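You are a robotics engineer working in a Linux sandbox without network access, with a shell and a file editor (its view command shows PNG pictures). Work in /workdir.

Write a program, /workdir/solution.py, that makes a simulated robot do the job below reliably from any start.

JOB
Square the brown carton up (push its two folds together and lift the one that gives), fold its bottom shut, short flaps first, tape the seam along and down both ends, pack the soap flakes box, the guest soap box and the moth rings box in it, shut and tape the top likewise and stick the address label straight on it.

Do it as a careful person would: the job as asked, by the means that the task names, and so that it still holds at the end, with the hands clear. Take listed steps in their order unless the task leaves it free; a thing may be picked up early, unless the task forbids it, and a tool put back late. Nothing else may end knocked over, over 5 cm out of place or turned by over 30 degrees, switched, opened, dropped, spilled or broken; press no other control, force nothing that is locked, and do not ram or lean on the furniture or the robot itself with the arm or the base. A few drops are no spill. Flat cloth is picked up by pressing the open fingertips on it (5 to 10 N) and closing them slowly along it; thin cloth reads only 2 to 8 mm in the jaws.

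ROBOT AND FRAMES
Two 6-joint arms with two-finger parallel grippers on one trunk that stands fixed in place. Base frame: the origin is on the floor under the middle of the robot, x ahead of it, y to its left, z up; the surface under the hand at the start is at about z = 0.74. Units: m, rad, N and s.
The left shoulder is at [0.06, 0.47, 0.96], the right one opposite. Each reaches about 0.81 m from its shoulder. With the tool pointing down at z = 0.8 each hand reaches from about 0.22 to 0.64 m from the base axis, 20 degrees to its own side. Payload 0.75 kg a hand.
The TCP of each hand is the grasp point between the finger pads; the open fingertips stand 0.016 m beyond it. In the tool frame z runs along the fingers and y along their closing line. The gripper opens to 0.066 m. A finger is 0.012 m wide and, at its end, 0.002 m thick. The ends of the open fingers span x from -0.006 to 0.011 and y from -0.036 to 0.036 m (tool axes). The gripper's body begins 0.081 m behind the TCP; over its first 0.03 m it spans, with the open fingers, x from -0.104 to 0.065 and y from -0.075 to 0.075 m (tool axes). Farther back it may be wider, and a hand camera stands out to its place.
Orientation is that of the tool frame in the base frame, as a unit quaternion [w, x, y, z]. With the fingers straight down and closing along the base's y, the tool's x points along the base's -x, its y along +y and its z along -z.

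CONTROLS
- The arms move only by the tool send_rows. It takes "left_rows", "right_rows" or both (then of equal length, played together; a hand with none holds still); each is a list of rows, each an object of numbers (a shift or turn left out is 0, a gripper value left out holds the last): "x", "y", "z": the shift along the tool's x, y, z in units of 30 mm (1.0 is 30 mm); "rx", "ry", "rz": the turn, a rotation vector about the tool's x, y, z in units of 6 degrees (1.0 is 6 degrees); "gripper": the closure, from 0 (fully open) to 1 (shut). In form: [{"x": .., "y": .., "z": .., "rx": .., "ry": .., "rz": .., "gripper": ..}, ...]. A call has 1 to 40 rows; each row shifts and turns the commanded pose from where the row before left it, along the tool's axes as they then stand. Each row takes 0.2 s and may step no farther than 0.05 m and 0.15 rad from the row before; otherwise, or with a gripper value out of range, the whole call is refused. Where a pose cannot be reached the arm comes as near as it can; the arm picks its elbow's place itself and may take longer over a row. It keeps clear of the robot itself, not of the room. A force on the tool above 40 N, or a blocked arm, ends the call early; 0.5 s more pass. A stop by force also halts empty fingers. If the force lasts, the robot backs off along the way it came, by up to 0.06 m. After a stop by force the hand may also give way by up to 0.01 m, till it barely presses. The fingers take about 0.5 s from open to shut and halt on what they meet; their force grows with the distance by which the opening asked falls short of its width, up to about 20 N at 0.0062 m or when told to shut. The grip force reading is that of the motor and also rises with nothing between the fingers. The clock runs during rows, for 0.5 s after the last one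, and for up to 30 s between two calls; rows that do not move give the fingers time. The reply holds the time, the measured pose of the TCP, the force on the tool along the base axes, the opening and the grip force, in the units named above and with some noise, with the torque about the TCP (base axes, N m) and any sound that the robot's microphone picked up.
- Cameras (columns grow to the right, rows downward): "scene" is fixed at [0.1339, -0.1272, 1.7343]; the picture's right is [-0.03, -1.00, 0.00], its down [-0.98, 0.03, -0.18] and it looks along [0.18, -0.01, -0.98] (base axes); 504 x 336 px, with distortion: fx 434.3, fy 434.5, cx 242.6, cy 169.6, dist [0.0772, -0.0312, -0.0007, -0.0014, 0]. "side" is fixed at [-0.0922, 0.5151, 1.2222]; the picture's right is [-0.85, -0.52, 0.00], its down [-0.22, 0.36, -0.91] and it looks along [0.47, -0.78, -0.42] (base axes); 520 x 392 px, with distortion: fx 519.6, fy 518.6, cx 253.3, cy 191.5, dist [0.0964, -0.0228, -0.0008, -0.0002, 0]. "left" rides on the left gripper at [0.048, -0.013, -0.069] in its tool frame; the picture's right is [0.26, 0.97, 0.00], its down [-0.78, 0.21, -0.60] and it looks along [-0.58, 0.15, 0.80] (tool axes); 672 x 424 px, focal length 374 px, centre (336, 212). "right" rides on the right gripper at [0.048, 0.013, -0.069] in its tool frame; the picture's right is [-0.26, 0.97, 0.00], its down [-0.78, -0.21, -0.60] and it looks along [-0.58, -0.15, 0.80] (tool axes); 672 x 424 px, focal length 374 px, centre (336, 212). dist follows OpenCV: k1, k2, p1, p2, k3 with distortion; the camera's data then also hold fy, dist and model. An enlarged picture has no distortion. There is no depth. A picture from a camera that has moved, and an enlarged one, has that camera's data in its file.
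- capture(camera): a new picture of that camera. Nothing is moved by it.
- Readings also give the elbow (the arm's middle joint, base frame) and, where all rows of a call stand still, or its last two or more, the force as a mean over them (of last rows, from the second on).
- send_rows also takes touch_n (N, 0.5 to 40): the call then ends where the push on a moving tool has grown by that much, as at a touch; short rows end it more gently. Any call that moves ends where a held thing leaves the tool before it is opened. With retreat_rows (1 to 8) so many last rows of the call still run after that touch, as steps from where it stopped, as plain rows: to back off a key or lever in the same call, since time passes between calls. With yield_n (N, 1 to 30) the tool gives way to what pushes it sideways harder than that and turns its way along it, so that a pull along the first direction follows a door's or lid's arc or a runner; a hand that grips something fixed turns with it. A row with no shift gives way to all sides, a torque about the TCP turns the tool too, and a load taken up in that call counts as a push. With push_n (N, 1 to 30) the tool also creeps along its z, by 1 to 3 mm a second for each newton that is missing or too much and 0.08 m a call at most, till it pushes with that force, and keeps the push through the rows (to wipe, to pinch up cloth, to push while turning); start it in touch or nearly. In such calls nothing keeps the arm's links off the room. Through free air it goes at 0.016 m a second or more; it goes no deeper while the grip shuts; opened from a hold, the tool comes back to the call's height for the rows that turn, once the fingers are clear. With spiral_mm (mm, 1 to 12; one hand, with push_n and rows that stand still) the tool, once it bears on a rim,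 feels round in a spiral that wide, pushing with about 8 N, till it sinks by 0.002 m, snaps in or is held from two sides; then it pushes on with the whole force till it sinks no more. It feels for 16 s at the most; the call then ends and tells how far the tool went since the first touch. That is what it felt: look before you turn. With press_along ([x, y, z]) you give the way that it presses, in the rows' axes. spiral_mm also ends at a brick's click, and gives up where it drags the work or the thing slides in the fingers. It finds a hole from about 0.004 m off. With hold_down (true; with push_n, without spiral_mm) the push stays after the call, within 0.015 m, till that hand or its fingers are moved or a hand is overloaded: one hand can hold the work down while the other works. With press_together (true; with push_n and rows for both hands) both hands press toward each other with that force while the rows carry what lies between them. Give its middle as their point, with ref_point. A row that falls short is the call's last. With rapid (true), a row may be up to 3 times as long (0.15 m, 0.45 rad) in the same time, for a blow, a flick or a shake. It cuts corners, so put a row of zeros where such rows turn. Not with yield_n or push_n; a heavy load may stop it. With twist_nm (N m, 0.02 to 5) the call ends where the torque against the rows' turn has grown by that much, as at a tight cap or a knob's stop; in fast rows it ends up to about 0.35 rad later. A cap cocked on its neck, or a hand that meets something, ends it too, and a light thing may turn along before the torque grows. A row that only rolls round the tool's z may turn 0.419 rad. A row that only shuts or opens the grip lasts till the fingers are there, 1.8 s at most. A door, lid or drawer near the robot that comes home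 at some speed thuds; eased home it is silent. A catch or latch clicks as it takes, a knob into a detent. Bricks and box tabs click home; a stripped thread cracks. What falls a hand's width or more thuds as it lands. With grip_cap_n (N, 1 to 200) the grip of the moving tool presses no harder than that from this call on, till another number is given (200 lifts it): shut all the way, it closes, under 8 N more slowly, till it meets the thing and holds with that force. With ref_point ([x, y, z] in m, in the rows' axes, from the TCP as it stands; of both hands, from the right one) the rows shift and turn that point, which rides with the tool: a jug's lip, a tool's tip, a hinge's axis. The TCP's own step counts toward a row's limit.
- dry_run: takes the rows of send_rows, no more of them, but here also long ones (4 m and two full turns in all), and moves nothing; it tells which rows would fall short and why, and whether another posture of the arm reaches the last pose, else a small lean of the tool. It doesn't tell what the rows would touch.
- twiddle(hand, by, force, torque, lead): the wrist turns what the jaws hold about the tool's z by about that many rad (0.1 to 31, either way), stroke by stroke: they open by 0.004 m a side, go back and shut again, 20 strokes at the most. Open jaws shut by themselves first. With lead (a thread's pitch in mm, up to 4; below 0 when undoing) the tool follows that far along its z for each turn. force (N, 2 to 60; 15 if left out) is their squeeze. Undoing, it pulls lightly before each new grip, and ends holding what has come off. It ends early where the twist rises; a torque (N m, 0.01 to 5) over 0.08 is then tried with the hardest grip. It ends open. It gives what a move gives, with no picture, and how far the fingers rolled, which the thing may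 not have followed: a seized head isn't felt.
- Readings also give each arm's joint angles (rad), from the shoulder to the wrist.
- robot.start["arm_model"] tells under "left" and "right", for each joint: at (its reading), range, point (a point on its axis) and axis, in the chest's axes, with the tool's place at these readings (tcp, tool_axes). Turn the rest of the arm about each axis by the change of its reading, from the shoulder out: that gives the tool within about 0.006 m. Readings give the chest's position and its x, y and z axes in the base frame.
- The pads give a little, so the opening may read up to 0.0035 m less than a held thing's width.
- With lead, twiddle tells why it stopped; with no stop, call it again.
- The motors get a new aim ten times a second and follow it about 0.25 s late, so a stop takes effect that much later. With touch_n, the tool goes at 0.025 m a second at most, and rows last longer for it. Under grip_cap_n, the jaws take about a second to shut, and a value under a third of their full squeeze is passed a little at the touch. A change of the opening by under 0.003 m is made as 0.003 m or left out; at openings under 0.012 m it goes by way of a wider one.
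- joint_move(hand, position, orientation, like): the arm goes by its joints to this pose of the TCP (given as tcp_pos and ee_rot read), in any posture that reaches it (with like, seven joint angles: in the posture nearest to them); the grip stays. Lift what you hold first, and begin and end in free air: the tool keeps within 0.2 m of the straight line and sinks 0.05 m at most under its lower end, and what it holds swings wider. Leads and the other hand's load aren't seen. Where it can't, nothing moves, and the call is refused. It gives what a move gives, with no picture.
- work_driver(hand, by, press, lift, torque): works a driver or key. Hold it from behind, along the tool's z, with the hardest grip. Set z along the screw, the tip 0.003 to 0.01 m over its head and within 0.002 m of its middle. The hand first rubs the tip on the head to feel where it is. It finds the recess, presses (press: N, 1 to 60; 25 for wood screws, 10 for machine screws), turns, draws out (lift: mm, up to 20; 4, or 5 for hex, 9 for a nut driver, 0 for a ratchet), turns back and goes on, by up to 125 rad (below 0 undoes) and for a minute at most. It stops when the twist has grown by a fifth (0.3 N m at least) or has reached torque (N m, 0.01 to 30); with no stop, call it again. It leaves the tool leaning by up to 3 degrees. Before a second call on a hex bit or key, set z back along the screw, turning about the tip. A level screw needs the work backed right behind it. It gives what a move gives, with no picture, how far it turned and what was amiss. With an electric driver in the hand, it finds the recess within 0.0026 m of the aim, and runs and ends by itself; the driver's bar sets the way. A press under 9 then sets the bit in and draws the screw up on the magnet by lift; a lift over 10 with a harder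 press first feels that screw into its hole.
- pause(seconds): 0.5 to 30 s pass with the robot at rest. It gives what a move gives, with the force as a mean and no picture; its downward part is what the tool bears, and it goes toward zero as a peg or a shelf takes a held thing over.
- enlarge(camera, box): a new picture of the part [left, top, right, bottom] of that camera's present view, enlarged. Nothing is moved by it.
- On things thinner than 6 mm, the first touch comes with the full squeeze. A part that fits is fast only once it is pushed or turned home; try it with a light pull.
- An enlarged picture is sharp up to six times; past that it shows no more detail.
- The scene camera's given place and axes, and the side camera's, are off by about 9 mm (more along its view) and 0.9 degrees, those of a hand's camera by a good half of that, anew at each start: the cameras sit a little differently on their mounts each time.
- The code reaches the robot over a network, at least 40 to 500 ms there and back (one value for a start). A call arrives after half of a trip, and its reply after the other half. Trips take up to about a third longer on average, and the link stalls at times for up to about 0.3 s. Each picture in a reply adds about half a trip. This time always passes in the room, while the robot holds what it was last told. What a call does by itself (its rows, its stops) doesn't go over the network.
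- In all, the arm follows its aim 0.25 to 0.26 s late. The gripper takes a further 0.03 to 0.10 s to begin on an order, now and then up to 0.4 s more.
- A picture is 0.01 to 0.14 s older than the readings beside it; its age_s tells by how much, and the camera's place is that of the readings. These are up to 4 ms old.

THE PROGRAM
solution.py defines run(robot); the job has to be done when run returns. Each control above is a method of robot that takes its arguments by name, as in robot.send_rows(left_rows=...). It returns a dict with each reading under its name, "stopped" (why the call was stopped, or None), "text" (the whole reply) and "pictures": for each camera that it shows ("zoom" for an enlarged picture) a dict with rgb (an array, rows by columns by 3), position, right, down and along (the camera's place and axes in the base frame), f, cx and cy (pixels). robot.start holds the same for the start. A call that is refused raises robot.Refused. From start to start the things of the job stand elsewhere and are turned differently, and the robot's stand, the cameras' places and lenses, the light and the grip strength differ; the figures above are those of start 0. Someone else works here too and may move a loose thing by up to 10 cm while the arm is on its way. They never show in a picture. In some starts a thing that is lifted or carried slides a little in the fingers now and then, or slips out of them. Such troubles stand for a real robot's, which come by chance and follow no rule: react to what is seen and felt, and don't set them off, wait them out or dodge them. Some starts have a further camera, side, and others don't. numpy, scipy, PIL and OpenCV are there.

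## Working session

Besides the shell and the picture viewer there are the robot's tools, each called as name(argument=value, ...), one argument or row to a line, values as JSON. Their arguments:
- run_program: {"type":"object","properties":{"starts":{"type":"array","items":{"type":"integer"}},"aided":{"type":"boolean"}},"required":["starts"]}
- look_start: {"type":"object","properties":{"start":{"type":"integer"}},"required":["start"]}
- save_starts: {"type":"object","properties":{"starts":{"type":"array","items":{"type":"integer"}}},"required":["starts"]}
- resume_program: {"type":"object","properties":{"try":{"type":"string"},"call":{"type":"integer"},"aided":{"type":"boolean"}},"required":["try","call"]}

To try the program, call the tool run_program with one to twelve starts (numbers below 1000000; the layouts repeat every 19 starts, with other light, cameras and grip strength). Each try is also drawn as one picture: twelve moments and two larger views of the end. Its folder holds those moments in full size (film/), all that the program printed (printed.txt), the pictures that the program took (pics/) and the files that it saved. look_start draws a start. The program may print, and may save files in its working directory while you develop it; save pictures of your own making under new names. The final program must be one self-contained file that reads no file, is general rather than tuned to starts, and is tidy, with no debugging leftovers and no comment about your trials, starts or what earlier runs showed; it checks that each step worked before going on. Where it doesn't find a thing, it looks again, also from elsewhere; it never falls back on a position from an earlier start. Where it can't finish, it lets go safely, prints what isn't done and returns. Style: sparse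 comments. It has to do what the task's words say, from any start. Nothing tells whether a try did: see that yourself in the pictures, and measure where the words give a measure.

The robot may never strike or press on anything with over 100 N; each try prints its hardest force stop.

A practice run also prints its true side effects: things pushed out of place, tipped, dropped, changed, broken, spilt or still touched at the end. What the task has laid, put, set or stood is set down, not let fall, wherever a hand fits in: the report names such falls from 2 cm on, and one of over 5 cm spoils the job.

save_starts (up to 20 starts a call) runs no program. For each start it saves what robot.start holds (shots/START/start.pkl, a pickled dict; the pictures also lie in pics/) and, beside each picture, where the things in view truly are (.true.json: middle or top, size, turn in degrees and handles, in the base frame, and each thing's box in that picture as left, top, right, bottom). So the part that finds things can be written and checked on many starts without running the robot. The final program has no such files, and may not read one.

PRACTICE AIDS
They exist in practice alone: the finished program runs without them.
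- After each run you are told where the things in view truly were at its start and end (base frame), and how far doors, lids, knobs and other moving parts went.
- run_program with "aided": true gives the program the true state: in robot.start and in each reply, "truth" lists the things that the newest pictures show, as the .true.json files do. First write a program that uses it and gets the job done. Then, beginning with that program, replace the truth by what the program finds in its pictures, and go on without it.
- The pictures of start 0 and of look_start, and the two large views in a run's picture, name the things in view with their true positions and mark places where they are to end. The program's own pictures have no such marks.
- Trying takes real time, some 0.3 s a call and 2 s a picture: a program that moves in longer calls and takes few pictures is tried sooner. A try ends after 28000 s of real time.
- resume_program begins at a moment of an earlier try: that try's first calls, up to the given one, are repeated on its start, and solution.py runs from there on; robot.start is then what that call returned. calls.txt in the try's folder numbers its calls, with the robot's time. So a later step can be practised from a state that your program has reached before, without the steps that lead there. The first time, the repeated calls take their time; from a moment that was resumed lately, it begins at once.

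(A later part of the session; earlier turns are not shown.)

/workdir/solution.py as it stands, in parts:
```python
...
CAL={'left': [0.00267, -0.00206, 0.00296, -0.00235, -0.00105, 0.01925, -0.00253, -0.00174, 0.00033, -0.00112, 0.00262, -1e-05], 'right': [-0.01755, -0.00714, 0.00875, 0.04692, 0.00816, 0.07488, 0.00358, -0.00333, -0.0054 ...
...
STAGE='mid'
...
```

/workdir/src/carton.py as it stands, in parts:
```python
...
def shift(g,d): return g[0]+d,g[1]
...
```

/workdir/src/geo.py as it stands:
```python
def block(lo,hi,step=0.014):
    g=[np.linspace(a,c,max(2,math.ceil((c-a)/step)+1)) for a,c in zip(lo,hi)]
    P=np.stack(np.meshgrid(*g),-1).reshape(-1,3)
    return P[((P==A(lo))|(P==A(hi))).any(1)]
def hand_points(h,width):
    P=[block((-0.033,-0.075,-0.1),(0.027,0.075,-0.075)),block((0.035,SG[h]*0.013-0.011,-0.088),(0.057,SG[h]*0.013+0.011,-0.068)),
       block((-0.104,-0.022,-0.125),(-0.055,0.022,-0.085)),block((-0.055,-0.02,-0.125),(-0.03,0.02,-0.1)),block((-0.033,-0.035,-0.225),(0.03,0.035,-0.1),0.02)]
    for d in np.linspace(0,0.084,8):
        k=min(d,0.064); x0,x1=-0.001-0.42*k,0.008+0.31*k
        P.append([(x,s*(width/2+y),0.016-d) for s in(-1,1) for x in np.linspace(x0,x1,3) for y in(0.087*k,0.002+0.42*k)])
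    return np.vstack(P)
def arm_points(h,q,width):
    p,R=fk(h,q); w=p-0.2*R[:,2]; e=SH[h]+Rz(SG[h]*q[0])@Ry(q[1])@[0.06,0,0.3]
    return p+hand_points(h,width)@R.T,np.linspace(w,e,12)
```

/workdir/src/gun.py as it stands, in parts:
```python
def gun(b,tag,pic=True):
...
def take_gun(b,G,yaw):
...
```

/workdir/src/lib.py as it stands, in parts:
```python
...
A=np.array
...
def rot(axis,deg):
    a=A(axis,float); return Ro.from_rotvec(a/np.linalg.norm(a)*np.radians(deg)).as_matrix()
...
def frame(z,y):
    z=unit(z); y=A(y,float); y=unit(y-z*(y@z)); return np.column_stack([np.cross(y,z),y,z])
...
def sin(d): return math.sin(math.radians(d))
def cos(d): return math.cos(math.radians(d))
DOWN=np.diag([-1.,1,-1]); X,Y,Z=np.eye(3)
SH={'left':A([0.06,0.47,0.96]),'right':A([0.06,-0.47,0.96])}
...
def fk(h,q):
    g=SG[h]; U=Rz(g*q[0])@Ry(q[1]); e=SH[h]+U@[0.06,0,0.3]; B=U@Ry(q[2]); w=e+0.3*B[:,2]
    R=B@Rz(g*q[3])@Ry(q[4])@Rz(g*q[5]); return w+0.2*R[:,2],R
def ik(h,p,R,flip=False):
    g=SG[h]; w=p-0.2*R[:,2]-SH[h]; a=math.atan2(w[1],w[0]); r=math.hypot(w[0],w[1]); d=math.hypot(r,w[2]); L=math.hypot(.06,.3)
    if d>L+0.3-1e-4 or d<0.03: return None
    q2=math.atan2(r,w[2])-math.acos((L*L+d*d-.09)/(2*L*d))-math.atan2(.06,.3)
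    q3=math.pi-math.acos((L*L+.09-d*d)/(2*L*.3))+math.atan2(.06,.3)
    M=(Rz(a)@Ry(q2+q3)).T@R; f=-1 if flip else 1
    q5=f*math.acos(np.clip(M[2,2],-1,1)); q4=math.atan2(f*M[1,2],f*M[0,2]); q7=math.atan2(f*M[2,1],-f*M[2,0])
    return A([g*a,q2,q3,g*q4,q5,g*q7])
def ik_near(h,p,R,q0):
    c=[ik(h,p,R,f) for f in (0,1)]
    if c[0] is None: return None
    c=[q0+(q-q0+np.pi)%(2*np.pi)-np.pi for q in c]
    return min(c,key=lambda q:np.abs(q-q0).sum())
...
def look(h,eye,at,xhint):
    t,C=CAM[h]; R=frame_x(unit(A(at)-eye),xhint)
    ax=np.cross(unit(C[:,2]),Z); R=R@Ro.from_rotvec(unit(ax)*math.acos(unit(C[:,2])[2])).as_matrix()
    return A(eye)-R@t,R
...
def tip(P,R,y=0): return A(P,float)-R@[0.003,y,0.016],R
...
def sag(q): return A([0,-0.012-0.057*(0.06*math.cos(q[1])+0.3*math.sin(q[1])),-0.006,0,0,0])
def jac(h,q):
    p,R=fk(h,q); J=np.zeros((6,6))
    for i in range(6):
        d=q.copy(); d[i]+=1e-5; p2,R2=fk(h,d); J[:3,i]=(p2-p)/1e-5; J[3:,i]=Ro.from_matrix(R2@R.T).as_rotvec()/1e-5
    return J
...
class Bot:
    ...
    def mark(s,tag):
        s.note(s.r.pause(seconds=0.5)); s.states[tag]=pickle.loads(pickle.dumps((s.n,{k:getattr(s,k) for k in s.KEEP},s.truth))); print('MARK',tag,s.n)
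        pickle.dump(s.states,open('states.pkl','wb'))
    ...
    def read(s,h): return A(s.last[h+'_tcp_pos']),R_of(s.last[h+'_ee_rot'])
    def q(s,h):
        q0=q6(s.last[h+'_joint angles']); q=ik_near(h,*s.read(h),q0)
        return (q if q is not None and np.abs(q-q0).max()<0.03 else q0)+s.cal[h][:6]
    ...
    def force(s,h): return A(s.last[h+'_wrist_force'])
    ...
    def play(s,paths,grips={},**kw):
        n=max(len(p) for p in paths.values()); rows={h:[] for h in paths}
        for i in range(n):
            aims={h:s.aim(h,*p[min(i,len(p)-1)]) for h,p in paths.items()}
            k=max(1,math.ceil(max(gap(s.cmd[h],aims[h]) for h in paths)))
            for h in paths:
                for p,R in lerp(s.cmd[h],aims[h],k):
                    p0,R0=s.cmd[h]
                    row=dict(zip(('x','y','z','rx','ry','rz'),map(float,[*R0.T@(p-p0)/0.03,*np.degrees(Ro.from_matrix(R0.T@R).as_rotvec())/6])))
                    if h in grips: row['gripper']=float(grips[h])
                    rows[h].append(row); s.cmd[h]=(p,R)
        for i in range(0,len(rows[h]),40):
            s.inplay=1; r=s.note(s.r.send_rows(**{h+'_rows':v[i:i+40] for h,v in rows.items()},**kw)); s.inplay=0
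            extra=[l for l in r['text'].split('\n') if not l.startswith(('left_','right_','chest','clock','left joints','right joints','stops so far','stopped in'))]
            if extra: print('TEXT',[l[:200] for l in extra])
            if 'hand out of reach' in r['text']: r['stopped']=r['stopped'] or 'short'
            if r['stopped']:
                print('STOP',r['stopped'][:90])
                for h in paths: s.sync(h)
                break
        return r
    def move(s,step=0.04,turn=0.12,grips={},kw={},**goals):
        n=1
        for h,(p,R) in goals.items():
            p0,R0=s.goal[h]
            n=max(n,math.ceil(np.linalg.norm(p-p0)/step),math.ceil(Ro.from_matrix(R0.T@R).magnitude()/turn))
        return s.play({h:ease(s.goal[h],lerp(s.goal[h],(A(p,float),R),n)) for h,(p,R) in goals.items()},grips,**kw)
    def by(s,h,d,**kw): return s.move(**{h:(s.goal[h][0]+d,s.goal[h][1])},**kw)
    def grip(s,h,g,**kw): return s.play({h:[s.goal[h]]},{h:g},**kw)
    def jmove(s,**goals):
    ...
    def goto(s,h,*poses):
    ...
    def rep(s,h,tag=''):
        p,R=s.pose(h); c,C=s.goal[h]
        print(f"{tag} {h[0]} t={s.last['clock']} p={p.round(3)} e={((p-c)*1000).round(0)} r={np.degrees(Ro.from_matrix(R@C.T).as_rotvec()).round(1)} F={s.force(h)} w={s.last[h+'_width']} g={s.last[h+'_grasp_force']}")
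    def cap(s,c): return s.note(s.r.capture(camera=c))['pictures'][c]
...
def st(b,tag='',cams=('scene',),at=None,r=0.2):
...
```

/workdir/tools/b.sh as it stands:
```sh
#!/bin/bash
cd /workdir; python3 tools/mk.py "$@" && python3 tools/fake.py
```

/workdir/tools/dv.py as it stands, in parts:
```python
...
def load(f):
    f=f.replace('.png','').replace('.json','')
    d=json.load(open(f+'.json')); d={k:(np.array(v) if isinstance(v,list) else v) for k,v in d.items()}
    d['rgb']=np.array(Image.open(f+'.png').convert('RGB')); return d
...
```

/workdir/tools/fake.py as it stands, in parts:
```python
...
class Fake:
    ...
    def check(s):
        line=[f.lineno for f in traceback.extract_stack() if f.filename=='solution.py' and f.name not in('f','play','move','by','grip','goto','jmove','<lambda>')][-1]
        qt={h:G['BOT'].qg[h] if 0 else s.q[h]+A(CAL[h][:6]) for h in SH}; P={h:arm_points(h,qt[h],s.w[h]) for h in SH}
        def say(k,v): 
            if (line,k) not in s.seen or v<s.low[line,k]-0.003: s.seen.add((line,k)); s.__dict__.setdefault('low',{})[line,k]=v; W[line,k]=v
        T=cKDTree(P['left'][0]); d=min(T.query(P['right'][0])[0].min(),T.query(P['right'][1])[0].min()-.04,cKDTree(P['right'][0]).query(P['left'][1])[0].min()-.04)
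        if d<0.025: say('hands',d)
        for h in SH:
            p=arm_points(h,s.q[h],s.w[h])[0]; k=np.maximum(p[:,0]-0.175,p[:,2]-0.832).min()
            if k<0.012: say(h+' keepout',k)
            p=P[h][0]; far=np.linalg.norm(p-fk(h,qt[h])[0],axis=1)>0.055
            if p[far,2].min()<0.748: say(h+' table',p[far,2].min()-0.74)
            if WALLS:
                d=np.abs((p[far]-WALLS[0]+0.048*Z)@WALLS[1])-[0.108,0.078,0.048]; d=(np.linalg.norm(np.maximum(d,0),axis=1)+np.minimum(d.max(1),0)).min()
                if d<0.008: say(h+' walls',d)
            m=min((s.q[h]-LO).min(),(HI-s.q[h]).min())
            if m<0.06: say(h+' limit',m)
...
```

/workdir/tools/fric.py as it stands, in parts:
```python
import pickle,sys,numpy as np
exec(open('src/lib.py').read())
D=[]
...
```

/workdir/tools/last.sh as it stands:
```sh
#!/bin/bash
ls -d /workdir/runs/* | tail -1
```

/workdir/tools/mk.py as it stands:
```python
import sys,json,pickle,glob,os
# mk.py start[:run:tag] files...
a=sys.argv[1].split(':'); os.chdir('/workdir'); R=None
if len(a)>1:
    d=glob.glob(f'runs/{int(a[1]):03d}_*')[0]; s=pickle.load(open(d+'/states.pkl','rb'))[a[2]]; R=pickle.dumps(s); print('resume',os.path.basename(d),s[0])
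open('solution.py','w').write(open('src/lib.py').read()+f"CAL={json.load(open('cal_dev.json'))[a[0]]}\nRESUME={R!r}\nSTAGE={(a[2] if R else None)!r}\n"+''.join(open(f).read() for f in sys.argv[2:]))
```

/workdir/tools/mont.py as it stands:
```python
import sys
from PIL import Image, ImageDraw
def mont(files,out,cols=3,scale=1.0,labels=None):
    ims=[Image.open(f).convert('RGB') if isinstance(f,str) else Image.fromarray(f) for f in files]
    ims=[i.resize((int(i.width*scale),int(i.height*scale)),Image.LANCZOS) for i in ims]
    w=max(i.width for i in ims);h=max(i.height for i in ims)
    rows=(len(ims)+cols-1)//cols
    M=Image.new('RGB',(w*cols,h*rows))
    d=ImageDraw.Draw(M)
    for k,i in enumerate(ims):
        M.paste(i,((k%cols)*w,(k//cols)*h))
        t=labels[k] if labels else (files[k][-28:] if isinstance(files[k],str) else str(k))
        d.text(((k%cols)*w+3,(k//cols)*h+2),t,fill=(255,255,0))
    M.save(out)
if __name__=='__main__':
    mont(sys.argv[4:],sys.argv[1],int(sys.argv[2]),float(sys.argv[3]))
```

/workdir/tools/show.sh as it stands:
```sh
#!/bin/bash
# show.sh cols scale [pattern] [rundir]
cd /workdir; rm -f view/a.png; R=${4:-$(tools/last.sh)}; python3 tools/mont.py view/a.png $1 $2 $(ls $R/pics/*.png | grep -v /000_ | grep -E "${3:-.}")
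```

```bash
cd /workdir; for r in 008_start15 009_start6 010_start6 011_start6; do ls runs/$r/pics/*.png | grep -v /000_ | xargs -n1 basename | tr '\n' ' '; echo; done; python3 tools/mont.py view/a.png 4 0.6 $(ls runs/009_start6/pics/*.png | grep -v /000_ | head -8)
```

```text
005_zoom.png 009_zoom.png 012_zoom.png 
012_right.png 013_side.png 015_right.png 016_side.png 018_right.png 019_side.png 022_right.png 023_side.png 025_right.png 026_side.png 
010_side.png 012_zoom.png 014_zoom.png 016_zoom.png 019_zoom.png 021_zoom.png 022_right.png 024_zoom.png 027_zoom.png 029_zoom.png 031_zoom.png 034_zoom.png 035_right.png 036_scene.png 
012_side.png 013_zoom.png 016_zoom.png 018_zoom.png 020_zoom.png 022_zoom.png 024_right.png 028_zoom.png 031_zoom.png 033_zoom.png 035_zoom.png 037_zoom.png 040_zoom.png 041_scene.png 042_zoom.png 044_zoom.png 046_zoom.png 049_zoom.png 051_zoom.png 053_zoom.png 055_zoom.png 058_zoom.png 059_zoom.png 
```

View /workdir/view/a.png

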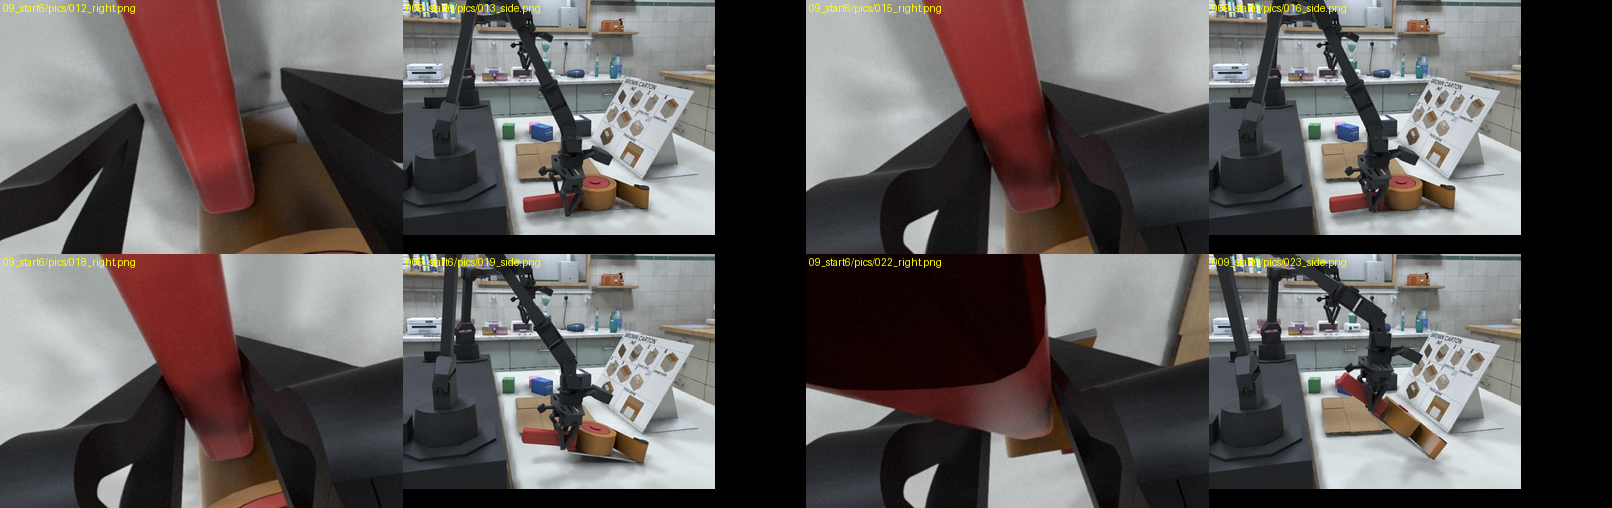

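```bash
cd /workdir; python3 tools/mont.py view/a.png 3 0.9 runs/008_start15/pics/0{05,09,12}_zoom.png
```

```text
(no output)
```

View /workdir/view/a.png

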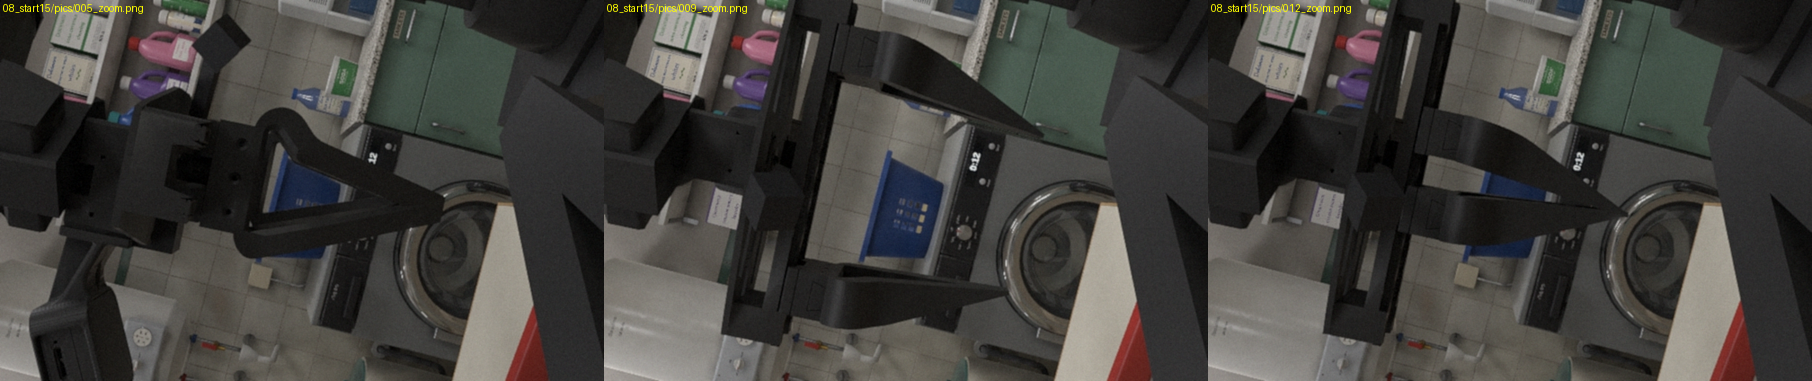

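```bash
cd /workdir; python3 - <<'E'
s=open('src/lib.py').read()
s=s.replace("            if extra: print('TEXT'","            s.log+=[(h,s.cmd[h],s.read(h),s.q(h)-s.cal[h][:6],s.force(h),A(r[h+'_moment'])) for h in SH if not s.lost[h] and not r['stopped']]; pickle.dump(s.log,open('log.pkl','wb'))\n            if extra: print('TEXT'")
open('src/lib.py','w').write(s)
E
cat > src/e8.py <<'E'
def closed_frame(b):
    T=b.truth; t=T['brown carton']; Q=rot(Z,t['yaw']); O=A(t['centre'])+Q@[0,0.0765,0]; O[2]=t['centre'][2]+0.048
    return O,Q
def run(robot):
    b=Bot(robot,CAL); fake='fake' in str(type(robot)).lower(); lin=lambda a,c,n: np.linspace(a,c,n+1)[1:]
    b.cap('scene'); O,Q=closed_frame(b); ex,ey=Q[:,0],Q[:,1]; P=lambda x,y,z: O+Q@[x,y,z]; WALLS[:]=O,Q; print(O,ex)
    look_=lambda t,c=('side',): st(b,t,c,P(0.03,0,0.0),0.15)
    H=lambda x,z: tip(P(x,0,z),frame(-Z*cos(35)+Q[:,0]*sin(35),Q[:,1]))
    b.by('right',0.08*Z+0.12*ex); b.goto('right',(A([0.3,-0.42,1.0]),DOWN)); b.grip('right',0)
    take_gun(b,A([0.376,-0.464,0.769]),2)
    b.by('left',0.08*Z-0.04*ex); b.goto('left',H(-0.04,0.1),H(-0.04,0)); b.move(left=H(-0.04,0.05)); b.move(left=H(-0.04,0.002),step=0.008); b.rep('left'); look_('held')
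    O=A([0.32,-0.11,O[2]]); Q=rot(Z,-90); WALLS[:]=[]
    b.move(left=H(-0.04,0.002),step=0.01); b.rep('left'); b.move(left=H(-0.04,0.1),step=0.015); look_('dragged',('scene',))
    b.jmove(left=(A([0.3,0.15,1.1]),DOWN))
    b.jmove(right=(A([0.3,-0.2,1.2]),rot(Z,-90)@DOWN))
    b.goto('left',look('left',A([0.3,0.1,1.05]),A([0.3,-0.2,1.05]),-Z)); b.cap('left')
    b.jmove(right=(A([0.3,-0.2,1.2]),rot(Z,90)@DOWN)); b.cap('left')
    b.jmove(right=(A([0.3,-0.3,1.2]),DOWN)); gun(b,'x'); b.mark('moved')
E
tools/b.sh 6:56:closed src/carton.py src/gun.py src/e8.py
```

```text
resume 056_start6 176
fake ok
```

```bash
cd /workdir; sed -i 's/A(\[0.3,-0.2,1.2\])/A([0.3,-0.29,1.2])/g; s/A(\[0.3,0.1,1.05\]),A(\[0.3,-0.2,1.05\])/A([0.3,0.03,1.1]),A([0.3,-0.29,1.08])/' src/e8.py; tools/b.sh 6:56:closed src/carton.py src/gun.py src/e8.py
```

```text
resume 056_start6 176
fake ok
```

resume_program(
  try="056_start6",
  call=176,
  aided=true,
)

```text
start 6: the program ran to its end; ended at 308 s after 34 calls; force stops 0; side effects: parcel gun is still touched; picture: runs/060_start6/film.png
truly, at the start (base frame, m): brown carton middle [0.375, -0.055, 0.742], turned -94.0 degrees; soap flakes box middle [0.381, 0.119, 0.77], turned -148.0 degrees; brown carton inside top [0.333, -0.052, 0.818], turned -94.0 degrees; guest soap box middle [0.365, 0.24, 0.76], turned 172.0 degrees; moth rings box middle [0.243, 0.165, 0.771], turned -102.0 degrees; address label middle [0.513, 0.165, 0.815], turned -86.0 degrees; brown carton left wall middle [0.377, -0.025, 0.748], turned to 2.0 degrees (shut 90.0, open 0.0); brown carton left bottom flap middle [0.295, -0.02, 0.748], turned to 0.0 degrees (shut 90.0, open 0.0); brown carton front bottom flap middle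 [0.289, -0.05, 0.742], turned to 0.0 degrees (shut 90.0, open 0.0); brown carton back wall middle [0.366, -0.205, 0.751], turned to 178.0 degrees (shut 90.0, open 0.0); brown carton left top flap middle [0.46, -0.031, 0.748], turned to 0.0 degrees (shut 90.0, open 0.0); brown carton back bottom flap middle [0.279, -0.199, 0.751], turned to 0.0 degrees (shut 90.0, open 0.0); brown carton front top flap middle [0.462, -0.061, 0.742], turned to 0.0 degrees (shut 90.0, open 0.0); brown carton right wall middle [0.364, -0.235, 0.744], turned to 2.0 degrees (shut 90.0, open 0.0); brown carton back top flap middle [0.452, -0.211, 0.751], turned to 0.0 degrees (shut 90.0, open 0.0); brown carton right bottom flap middle [0.281, -0.229, 0.744], turned to -0.0 degrees (shut 90.0, open 0.0)
truly, at the end (base frame, m): brown carton middle [0.241, -0.109, 0.864], turned -90.0 degrees; soap flakes box middle [0.301, 0.411, 0.77], turned -89.0 degrees; brown carton inside top [0.318, -0.109, 0.906], turned -90.0 degrees; guest soap box middle [0.404, 0.472, 0.76], turned 90.0 degrees; moth rings box middle [0.302, 0.521, 0.771], turned -90.0 degrees; address label middle [0.513, 0.165, 0.815], turned -86.0 degrees; red tape gun middle [0.298, -0.285, 1.098], turned -174.0 degrees; brown carton front bottom flap middle [0.272, -0.109, 0.935], turned to 52.6 degrees (shut 90.0, open 0.0); brown carton back bottom flap middle [0.367, -0.115, 0.938], turned to 46.4 degrees (shut 90.0, open 0.0); brown carton left bottom flap middle [0.316, -0.043, 0.909], turned to 88.8 degrees (shut 90.0, open 0.0); brown carton right bottom flap middle [0.32, -0.181, 0.909], turned to 88.6 degrees (shut 90.0, open 0.0); brown carton left wall middle [0.318, -0.005, 0.864], turned to 87.4 degrees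 (shut 90.0, open 0.0); brown carton back wall middle [0.395, -0.115, 0.864], turned to 92.6 degrees (shut 90.0, open 0.0); brown carton right wall middle [0.319, -0.219, 0.864], turned to 87.4 degrees (shut 90.0, open 0.0); brown carton left top flap middle [0.318, -0.006, 0.782], turned to 0.7 degrees (shut 90.0, open 0.0); brown carton front top flap middle [0.242, -0.109, 0.778], turned to 1.2 degrees (shut 90.0, open 0.0)
truly, parts that move: brown carton left wall turns from 90 (shut) to 0 (open) degrees: 2 at the start, 2 to 87.4 on the way, 87.4 at the end; brown carton left bottom flap turns from 90 (shut) to 0 (open) degrees: 0 at the start, 0 to 89.5 on the way, 88.8 at the end; brown carton front bottom flap turns from 90 (shut) to 0 (open) degrees: 0 at the start, 0 to 80.4 on the way, 52.6 at the end; brown carton back wall turns from 90 (shut) to 0 (open) degrees: 178 at the start, 92.6 to 178 on the way, 92.6 at the end; brown carton left top flap turns from 90 (shut) to 0 (open) degrees: 0 at the start, 0 to 0.7 on the way, 0.7 at the end; brown carton back bottom flap turns from 90 (shut) to 0 (open) degrees: 0 at the start, 0 to 77.6 on the way, 46.4 at the end; brown carton front top flap turns from 90 (shut) to 0 (open) degrees: 0 at the start, 0 to 1.9 on the way, 1.2 at the end; brown carton right wall turns from 90 (shut) to 0 (open) degrees: 2 at the start, 2 to 87.4 on the way, 87.4 at the end
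[0.3238 0.0154 0.912 ] [-0.1392 -0.9903  0.    ]
align in tool: h [-0. -1.  6.] swing 38.5 inplane -0.2
vertical in tool: h [-3. -1.  6.] swing -2.3 inplane -0.1
 l t=277.7 p=[0.334 0.061 0.941] e=[ 3. -1. 13.] r=[-1.3 -0.7  0.1] F=[ 1.5  0.  12. ] w=0.0653 g=0.1
held | C [0.249, 0.026, 0.864] -98.0 90 | in [0.325, 0.016, 0.906] -98.0 | BB=76.8 BT=-0.1 FB=80.0 FT=1.3 LB=89.4 RB=89.4 RW=87.4
 l t=282.7 p=[ 0.323 -0.064  0.94 ] e=[ 3. -1. 11.] r=[-0.8 -0.8  0. ] F=[-4.8 11.   6.3] w=0.066 g=0.0
dragged | C [0.241, -0.109, 0.864] -90.0 90 | in [0.318, -0.109, 0.906] -90.0 | BB=46.4 BT=0.4 FB=52.6 LB=88.8 LT=0.7 RB=88.6 RW=87.4
x in tool: h [-3. -2.  6.] swing -1.8 inplane -0.2
MARK moved 210
```

```bash
cd /workdir; tools/show.sh 2 1.2 "_left"; cat > tools/kp.py <<'E'
import pickle,sys,glob
exec(open('/workdir/src/lib.py').read())
L=[l for f in glob.glob('/workdir/runs/*/log.pkl') for l in pickle.load(open(f,'rb'))]; D=[]
for h,c,r,q,F,M in L:
    qc=ik_near(h,*c,q); D.append((qc-q-sag(q),jac(h,q).T@np.r_[F,M]))
e,t=A([d[0] for d in D]),A([d[1] for d in D])
for i in range(6):
    k=np.polyfit(t[:,i],e[:,i],1); print(i,'kp',round(-1/k[0],1),'off',k[1].round(4),'res mrad',(1000*np.std(e[:,i]-np.polyval(k,t[:,i]))).round(1),'tau sd',t[:,i].std().round(2),len(t))
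E
python3 tools/kp.py
```

```text
0 kp 1656.0 off -0.0003 res mrad 2.1 tau sd 0.39 36
1 kp 180.3 off 0.0012 res mrad 14.0 tau sd 1.72 36
2 kp 243.3 off 0.0013 res mrad 3.3 tau sd 1.96 36
3 kp 230.6 off 0.0008 res mrad 4.4 tau sd 0.23 36
4 kp -10343.7 off -0.001 res mrad 5.1 tau sd 0.93 36
5 kp 10.7 off -0.0011 res mrad 4.4 tau sd 0.03 36
```

View /workdir/view/a.png

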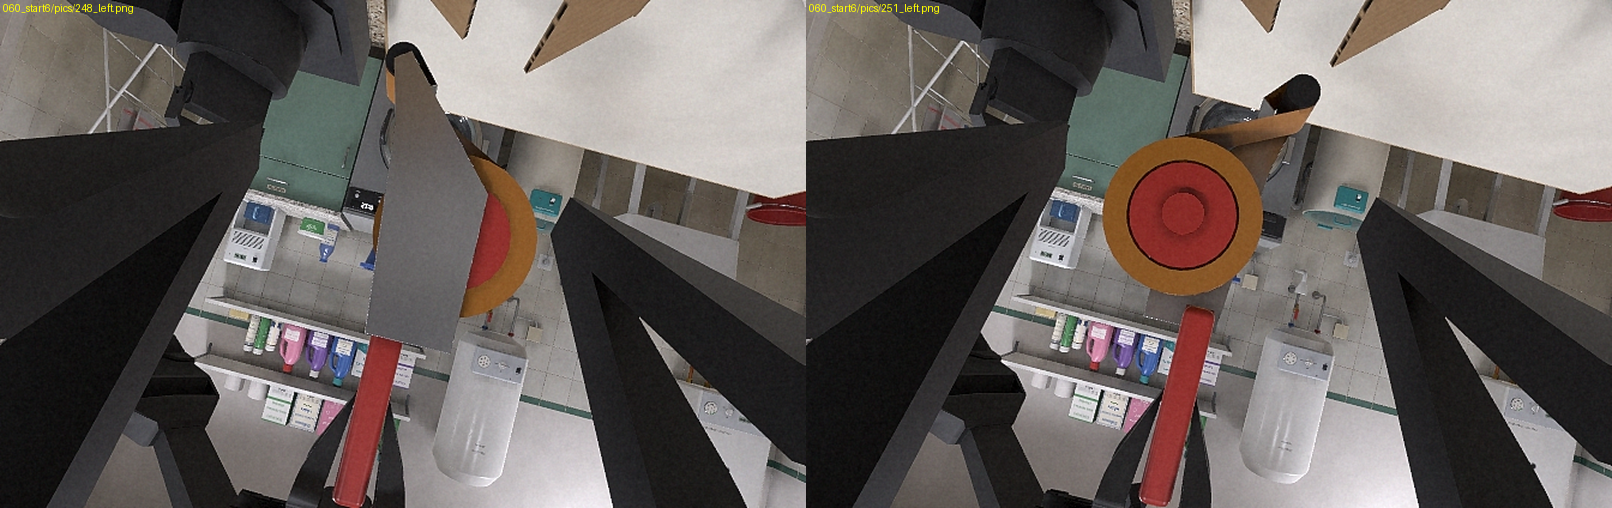

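```bash
cd /workdir; cat >> src/gun.py <<'E'
def gun_pose(b,P,phi,pull,give=0):
    sw,h=b.mem['gun']; S=rot(Y,-sw); M=rot(X,-give); t=phi-give
    R=frame(-Z*cos(t)-pull*sin(t),-pull*cos(t)+Z*sin(t))@S.T
    return A(P)-R@(h+S@M@[0,-0.035,0.2345])+0.006*Z,R
def gun_points(b):
    sw,h=b.mem['gun']; t=np.radians(np.arange(0,360,20))
    P=[(x,0.027+0.055*math.cos(a),0.1254+0.055*math.sin(a)) for a in t for x in(-0.025,0,0.028)]
    P+=[(x,-0.035+0.0125*math.cos(a),0.2345+0.0125*math.sin(a)) for a in t[::3] for x in(-0.025,0,0.028)]
    P+=[(0.028,y,z) for z in np.arange(0.05,0.23,0.015) for y in(-0.012-(z-0.05)*0.16,)]+[(x,y,z) for x in(-0.019,0.019) for y in(-0.01,0.01) for z in np.arange(0,0.06,0.015)]
    return h+A(P)@(rot(Y,-sw)@rot(X,-b.mem.get('give',0))).T
E
python3 - <<'E'
s=open('/workdir/tools/fake.py').read()
s=s.replace("        def say(k,v):","        if 'gun' in G['BOT'].mem and 'gun_points' in G: p,R=fk('right',qt['right']); P['right']=(np.vstack([P['right'][0],p+gun_points(G['BOT'])@R.T]),P['right'][1])\n        def say(k,v):")
s=s.replace("d=np.abs((p[far]-WALLS[0]","far[len(hand_points(h,0.01)):]=False; d=np.abs((p[far]-WALLS[0]")
open('/workdir/tools/fake.py','w').write(s)
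E
cat > src/e9.py <<'E'
def closed_frame(b):
    T=b.truth; t=T['brown carton']; Q=rot(Z,t['yaw']); O=A(t['centre'])+Q@[0,0.0765,0]; O[2]=t['centre'][2]+0.048
    return O,Q
def run(robot):
    b=Bot(robot,CAL); lin=lambda a,c,n: np.linspace(a,c,n+1)[1:]; ip=np.interp
    O,Q=A([0.318,-0.112,0.912]),rot(Z,-90); ex,ey=Q[:,0],Q[:,1]; P=lambda x,y,z: O+Q@[x,y,z]; WALLS[:]=O,Q
    def look_(t,c=('scene',),x=0):
        b.rep('right',t); st(b,t,c,P(x,0,0.0),0.14); gun(b,t,0)
    def H(x,z,az,lean=48): M=rot(Z,az); return tip(P(x,0,z),frame(-Z*cos(lean)+M@ex*sin(lean),M@ey))
    def G(x,z,phi,a,press,give=6.2):
        n=-ex*cos(a)+Z*sin(a); return gun_pose(b,P(x,0,z)+n*(0.0125-press),phi,ex,give)
    b.mem['give']=6
    if STAGE=='moved':
        b.goto('left',H(-0.1,0.15,30),H(0.06,0,30)); b.move(left=H(0.06,0.07,30)); b.move(left=H(0.06,0.045,30),step=0.015); b.move(left=H(0.06,-0.008,30),step=0.008); b.rep('left'); 
        b.move(right=G(-0.05,0.16,40,0,0,0)); b.move(right=G(-0.135,0.05,30,0,0,0)); b.move(right=G(-0.12,-0.03,20,0,0,0),step=0.02); look_('near',x=-0.05)
        b.move(right=G(-0.108,-0.03,20,0,0.018),step=0.006); look_('wall',x=-0.05)
        b.play({'right':[G(-0.108,z,20,0,0.018) for z in lin(-0.03,0,6)]}); look_('up',x=-0.05)
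        b.play({'right':[G(-0.108,0.0015,20,a,ip(a,[0,90],[0.018,0.01])) for a in lin(0,90,8)]}); look_('edge',x=-0.05)
        b.move(right=G(-0.075,0.0015,20,90,0.01),step=0.008); look_('top',x=-0.05); b.mark('top')
E
tools/b.sh 6:60:moved src/carton.py src/gun.py src/e9.py
```

```text
resume 060_start6 210
fake ok
left walls -5 @360: b.goto('left',H(-0.1,0.15,30),H(0.06,0,30)); b.move(left=H(0.06,0.07,30)); b.move(left=H(0.06,0.045,
hands 2 @361: b.move(right=G(-0.05,0.16,40,0,0,0)); b.move(right=G(-0.135,0.05,30,0,0,0)); b.move(right=G(-0.12,-0
left walls -8 @361: b.move(right=G(-0.05,0.16,40,0,0,0)); b.move(right=G(-0.135,0.05,30,0,0,0)); b.move(right=G(-0.12,-0
hands 7 @362: b.move(right=G(-0.108,-0.03,20,0,0.018),step=0.006); look_('wall',x=-0.05)
left walls -8 @362: b.move(right=G(-0.108,-0.03,20,0,0.018),step=0.006); look_('wall',x=-0.05)
hands 9 @363: b.play({'right':[G(-0.108,z,20,0,0.018) for z in lin(-0.03,0,6)]}); look_('up',x=-0.05)
left walls -8 @363: b.play({'right':[G(-0.108,z,20,0,0.018) for z in lin(-0.03,0,6)]}); look_('up',x=-0.05)
hands 9 @364: b.play({'right':[G(-0.108,0.0015,20,a,ip(a,[0,90],[0.018,0.01])) for a in lin(0,90,8)]}); look_('edg
left walls -8 @364: b.play({'right':[G(-0.108,0.0015,20,a,ip(a,[0,90],[0.018,0.01])) for a in lin(0,90,8)]}); look_('edg
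hands 4 @365: b.move(right=G(-0.075,0.0015,20,90,0.01),step=0.008); look_('top',x=-0.05); b.mark('top')
left walls -8 @365: b.move(right=G(-0.075,0.0015,20,90,0.01),step=0.008); look_('top',x=-0.05); b.mark('top')
```

```bash
cd /workdir; cat > /tmp/t.py <<'E'
for f in('lib','geo','gun'): exec(open(f'/workdir/src/{f}.py').read())
from scipy.spatial import cKDTree
class B: mem={'gun':(-2,A([0,0,0.005])),'give':6.2}
b=B()
for sw in(-2,-15):
 b.mem['gun']=(sw,A([0,0,0.005]))
 for xc,yc,top in((0.318,-0.112,0.912),(0.318,-0.112,0.84)):
  O,Q=A([xc,yc,top]),rot(Z,-90); ex,ey=Q[:,0],Q[:,1]; P=lambda x,y,z:O+Q@[x,y,z]
  def H(x,z,az,lean): M=rot(Z,az); return tip(P(x,0,z),frame(-Z*cos(lean)+M@ex*sin(lean),M@ey))
  S=[]
  for x,z,phi in((-0.12,-0.03,20),(-0.12,0,20),(-0.108,0.014,15),(-0.085,0.014,12),(-0.07,0.014,12)):
    g=gun_pose(b,P(x,0,z),phi,ex,6.2); q=ik('right',*g)
    if q is None: print('no reach',x,z); q=None; pts=g[0]+np.vstack([hand_points('right',0.022),gun_points(b)])@g[1].T
    else: pts=np.vstack([arm_points('right',q,0.022)[0],g[0]+gun_points(b)@g[1].T])
    S.append(cKDTree(pts))
  print(sw,top)
  for x in(0.06,0.085):
    for az in(25,32,40):
      for lean in(40,50):
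        q=ik('left',*H(x,0,az,lean))
        if q is None: continue
        h,f=arm_points('left',q,0.066); print(x,az,lean,[(round(1000*T.query(h)[0].min()),round(1000*(T.query(f)[0].min()-0.035))) for T in S],np.degrees(q).round())
E
python3 /tmp/t.py
```

```text
no reach -0.108 0.014
no reach -0.085 0.014
no reach -0.07 0.014
-2 0.912
0.06 25 40 [(2, 0), (2, 0), (4, 2), (4, -4), (7, -5)] [69. 46. 52. -4. 42.  6.]
0.06 25 50 [(4, 7), (4, 6), (2, 6), (5, 9), (4, 17)] [69. 41. 67. -8. 22. 10.]
0.06 32 40 [(15, 16), (16, 16), (18, 19), (10, 12), (5, 10)] [ 71.  47.  51. -12.  44.  18.]
0.06 32 50 [(15, 24), (18, 24), (19, 24), (10, 24), (6, 28)] [ 71.  42.  65. -24.  25.  31.]
0.06 40 40 [(31, 34), (33, 34), (35, 35), (26, 31), (18, 26)] [ 72.  49.  47. -19.  48.  31.]
0.06 40 50 [(32, 44), (37, 45), (35, 45), (19, 42), (9, 43)] [ 74.  44.  62. -36.  32.  47.]
0.085 25 40 [(10, 8), (11, 8), (13, 10), (6, 5), (2, 0)] [70. 54. 37. -4. 49.  6.]
0.085 25 50 [(9, 10), (10, 13), (12, 12), (7, 7), (5, 7)] [70. 47. 56. -8. 27. 11.]
0.085 32 40 [(24, 23), (28, 24), (32, 26), (23, 20), (16, 16)] [ 71.  56.  34. -11.  51.  17.]
0.085 32 50 [(28, 30), (29, 33), (32, 32), (23, 26), (16, 24)] [ 72.  48.  55. -22.  30.  28.]
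0.085 40 40 [(39, 41), (49, 42), (52, 42), (43, 38), (33, 34)] [ 73.  59.  28. -18.  57.  28.]
0.085 40 50 [(50, 51), (51, 52), (53, 51), (39, 47), (26, 43)] [ 74.  50.  51. -32.  37.  43.]
-2 0.84
0.06 25 40 [(2, 0), (2, 0), (4, 2), (4, -4), (7, -5)] [69. 51. 57. -5. 32.  7.]
0.06 25 50 [(4, 7), (4, 6), (2, 6), (5, 9), (4, 17)] [ 69.  48.  70. -14.  13.  16.]
0.06 32 40 [(15, 16), (16, 16), (18, 18), (10, 12), (5, 10)] [ 71.  52.  56. -15.  34.  22.]
0.06 32 50 [(15, 24), (18, 24), (19, 24), (10, 24), (6, 28)] [ 71.  48.  68. -36.  17.  43.]
0.06 40 40 [(31, 34), (33, 34), (35, 35), (26, 31), (18, 26)] [ 72.  53.  53. -23.  38.  36.]
0.06 40 50 [(32, 44), (37, 45), (35, 45), (19, 42), (9, 43)] [ 74.  50.  66. -47.  25.  60.]
0.085 25 40 [(10, 10), (11, 8), (13, 10), (6, 5), (2, 0)] [70. 58. 44. -5. 38.  8.]
0.085 25 50 [(9, 10), (10, 13), (12, 12), (7, 7), (5, 7)] [ 70.  53.  60. -12.  18.  15.]
0.085 32 40 [(24, 24), (28, 24), (32, 26), (23, 20), (16, 16)] [ 71.  59.  43. -13.  40.  21.]
0.085 32 50 [(28, 30), (29, 32), (32, 32), (23, 26), (16, 24)] [ 72.  53.  58. -30.  22.  37.]
0.085 40 40 [(39, 42), (49, 41), (52, 42), (43, 37), (33, 33)] [ 73.  61.  38. -21.  45.  33.]
0.085 40 50 [(50, 50), (51, 52), (53, 52), (39, 47), (26, 43)] [ 74.  55.  55. -40.  29.  53.]
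no reach -0.108 0.014
no reach -0.085 0.014
-15 0.912
0.06 25 40 [(2, 0), (2, 0), (4, 2), (4, -4), (7, -5)] [69. 46. 52. -4. 42.  6.]
0.06 25 50 [(4, 7), (4, 6), (2, 6), (5, 9), (4, 17)] [69. 41. 67. -8. 22. 10.]
0.06 32 40 [(15, 16), (16, 16), (18, 19), (10, 12), (5, 10)] [ 71.  47.  51. -12.  44.  18.]
0.06 32 50 [(15, 24), (18, 24), (19, 24), (10, 24), (6, 28)] [ 71.  42.  65. -24.  25.  31.]
0.06 40 40 [(31, 34), (33, 34), (35, 35), (26, 31), (18, 26)] [ 72.  49.  47. -19.  48.  31.]
0.06 40 50 [(32, 44), (37, 45), (35, 45), (19, 42), (9, 43)] [ 74.  44.  62. -36.  32.  47.]
0.085 25 40 [(6, 8), (11, 8), (13, 10), (6, 5), (2, 0)] [70. 54. 37. -4. 49.  6.]
0.085 25 50 [(9, 10), (10, 13), (12, 12), (7, 7), (5, 7)] [70. 47. 56. -8. 27. 11.]
0.085 32 40 [(18, 23), (28, 24), (32, 26), (23, 20), (16, 16)] [ 71.  56.  34. -11.  51.  17.]
0.085 32 50 [(28, 30), (29, 33), (32, 32), (23, 26), (16, 24)] [ 72.  48.  55. -22.  30.  28.]
0.085 40 40 [(32, 41), (49, 42), (52, 42), (43, 38), (33, 34)] [ 73.  59.  28. -18.  57.  28.]
0.085 40 50 [(50, 51), (51, 52), (53, 51), (39, 47), (26, 43)] [ 74.  50.  51. -32.  37.  43.]
-15 0.84
0.06 25 40 [(2, 0), (2, 0), (4, 2), (4, -4), (7, -5)] [69. 51. 57. -5. 32.  7.]
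0.06 25 50 [(4, 7), (4, 6), (2, 6), (5, 9), (4, 17)] [ 69.  48.  70. -14.  13.  16.]
0.06 32 40 [(15, 16), (16, 16), (18, 18), (10, 12), (5, 10)] [ 71.  52.  56. -15.  34.  22.]
0.06 32 50 [(15, 24), (18, 24), (19, 24), (10, 24), (6, 28)] [ 71.  48.  68. -36.  17.  43.]
0.06 40 40 [(31, 34), (33, 34), (35, 35), (26, 31), (18, 26)] [ 72.  53.  53. -23.  38.  36.]
0.06 40 50 [(32, 44), (37, 45), (35, 45), (19, 42), (9, 43)] [ 74.  50.  66. -47.  25.  60.]
0.085 25 40 [(6, 10), (11, 8), (13, 10), (6, 5), (2, 0)] [70. 58. 44. -5. 38.  8.]
0.085 25 50 [(9, 10), (10, 13), (12, 12), (7, 7), (5, 7)] [ 70.  53.  60. -12.  18.  15.]
0.085 32 40 [(18, 24), (28, 24), (32, 26), (23, 20), (16, 16)] [ 71.  59.  43. -13.  40.  21.]
0.085 32 50 [(28, 30), (29, 32), (32, 32), (23, 26), (16, 24)] [ 72.  53.  58. -30.  22.  37.]
0.085 40 40 [(32, 42), (49, 41), (52, 42), (43, 37), (33, 33)] [ 73.  61.  38. -21.  45.  33.]
0.085 40 50 [(50, 50), (51, 52), (53, 52), (39, 47), (26, 43)] [ 74.  55.  55. -40.  29.  53.]
```

```bash
cd /workdir; python3 - <<'E'
s=open('src/e9.py').read()
a=s.index("        b.goto('left',H(-0.1"); c=s.index("        b.move(right=G(-0.108,-0.03,20,0,0.018)")
s=s[:a]+"""        b.jmove(left=(A([0.22,0.2,1.05]),DOWN))
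        b.move(right=G(-0.05,0.1,35,0,0,0)); b.move(right=G(-0.135,0.08,30,0,0,0)); b.move(right=G(-0.12,-0.03,20,0,0,0),step=0.02)
        b.goto('left',shift(H(-0.1,0.07,55),-0.06*ey),H(0.06,0,38)); b.move(left=shift(H(0.07,0.075,50),-0.03*ey)); b.move(left=H(0.07,0.06,38)); b.move(left=H(0.07,0.045,38),step=0.015); b.move(left=H(0.07,-0.008,38),step=0.008); b.rep('left'); look_('near',x=-0.05)
"""+s[c:]
open('src/e9.py','w').write(s)
E
tools/b.sh 6:60:moved src/carton.py src/gun.py src/e9.py
```

```text
resume 060_start6 210
fake ok
hands 4 @362: b.goto('left',shift(H(-0.1,0.07,55),-0.06*ey),H(0.06,0,38)); b.move(left=shift(H(0.07,0.075,50),-0.0
left walls -6 @362: b.goto('left',shift(H(-0.1,0.07,55),-0.06*ey),H(0.06,0,38)); b.move(left=shift(H(0.07,0.075,50),-0.0
left walls -9 @363: b.move(right=G(-0.108,-0.03,20,0,0.018),step=0.006); look_('wall',x=-0.05)
hands 23 @363: b.move(right=G(-0.108,-0.03,20,0,0.018),step=0.006); look_('wall',x=-0.05)
left walls -9 @364: b.play({'right':[G(-0.108,z,20,0,0.018) for z in lin(-0.03,0,6)]}); look_('up',x=-0.05)
left walls -9 @365: b.play({'right':[G(-0.108,0.0015,20,a,ip(a,[0,90],[0.018,0.01])) for a in lin(0,90,8)]}); look_('edg
left walls -9 @366: b.move(right=G(-0.075,0.0015,20,90,0.01),step=0.008); look_('top',x=-0.05); b.mark('top')
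hands 14 @366: b.move(right=G(-0.075,0.0015,20,90,0.01),step=0.008); look_('top',x=-0.05); b.mark('top')
```

```bash
cd /workdir; sed -i 's/lean=48/lean=45/; s/shift(H(-0.1,0.07,55),-0.06\*ey)/shift(H(-0.1,0.07,65),-0.09*ey)/; s/shift(H(0.07,0.075,50),-0.03\*ey)/shift(H(0.06,0.075,60),-0.06*ey)/' src/e9.py; tools/b.sh 6:60:moved src/carton.py src/gun.py src/e9.py | cut -c1-60
```

```text
resume 060_start6 210
fake ok
hands 11 @362: b.goto('left',shift(H(-0.1,0.07,65),-0.09*ey)
left walls -4 @362: b.goto('left',shift(H(-0.1,0.07,65),-0.0
left walls -7 @363: b.move(right=G(-0.108,-0.03,20,0,0.018),
hands 23 @363: b.move(right=G(-0.108,-0.03,20,0,0.018),step=
hands 25 @364: b.play({'right':[G(-0.108,z,20,0,0.018) for z
left walls -7 @364: b.play({'right':[G(-0.108,z,20,0,0.018) 
left walls -7 @365: b.play({'right':[G(-0.108,0.0015,20,a,ip
left walls -7 @366: b.move(right=G(-0.075,0.0015,20,90,0.01)
hands 9 @366: b.move(right=G(-0.075,0.0015,20,90,0.01),step=
```

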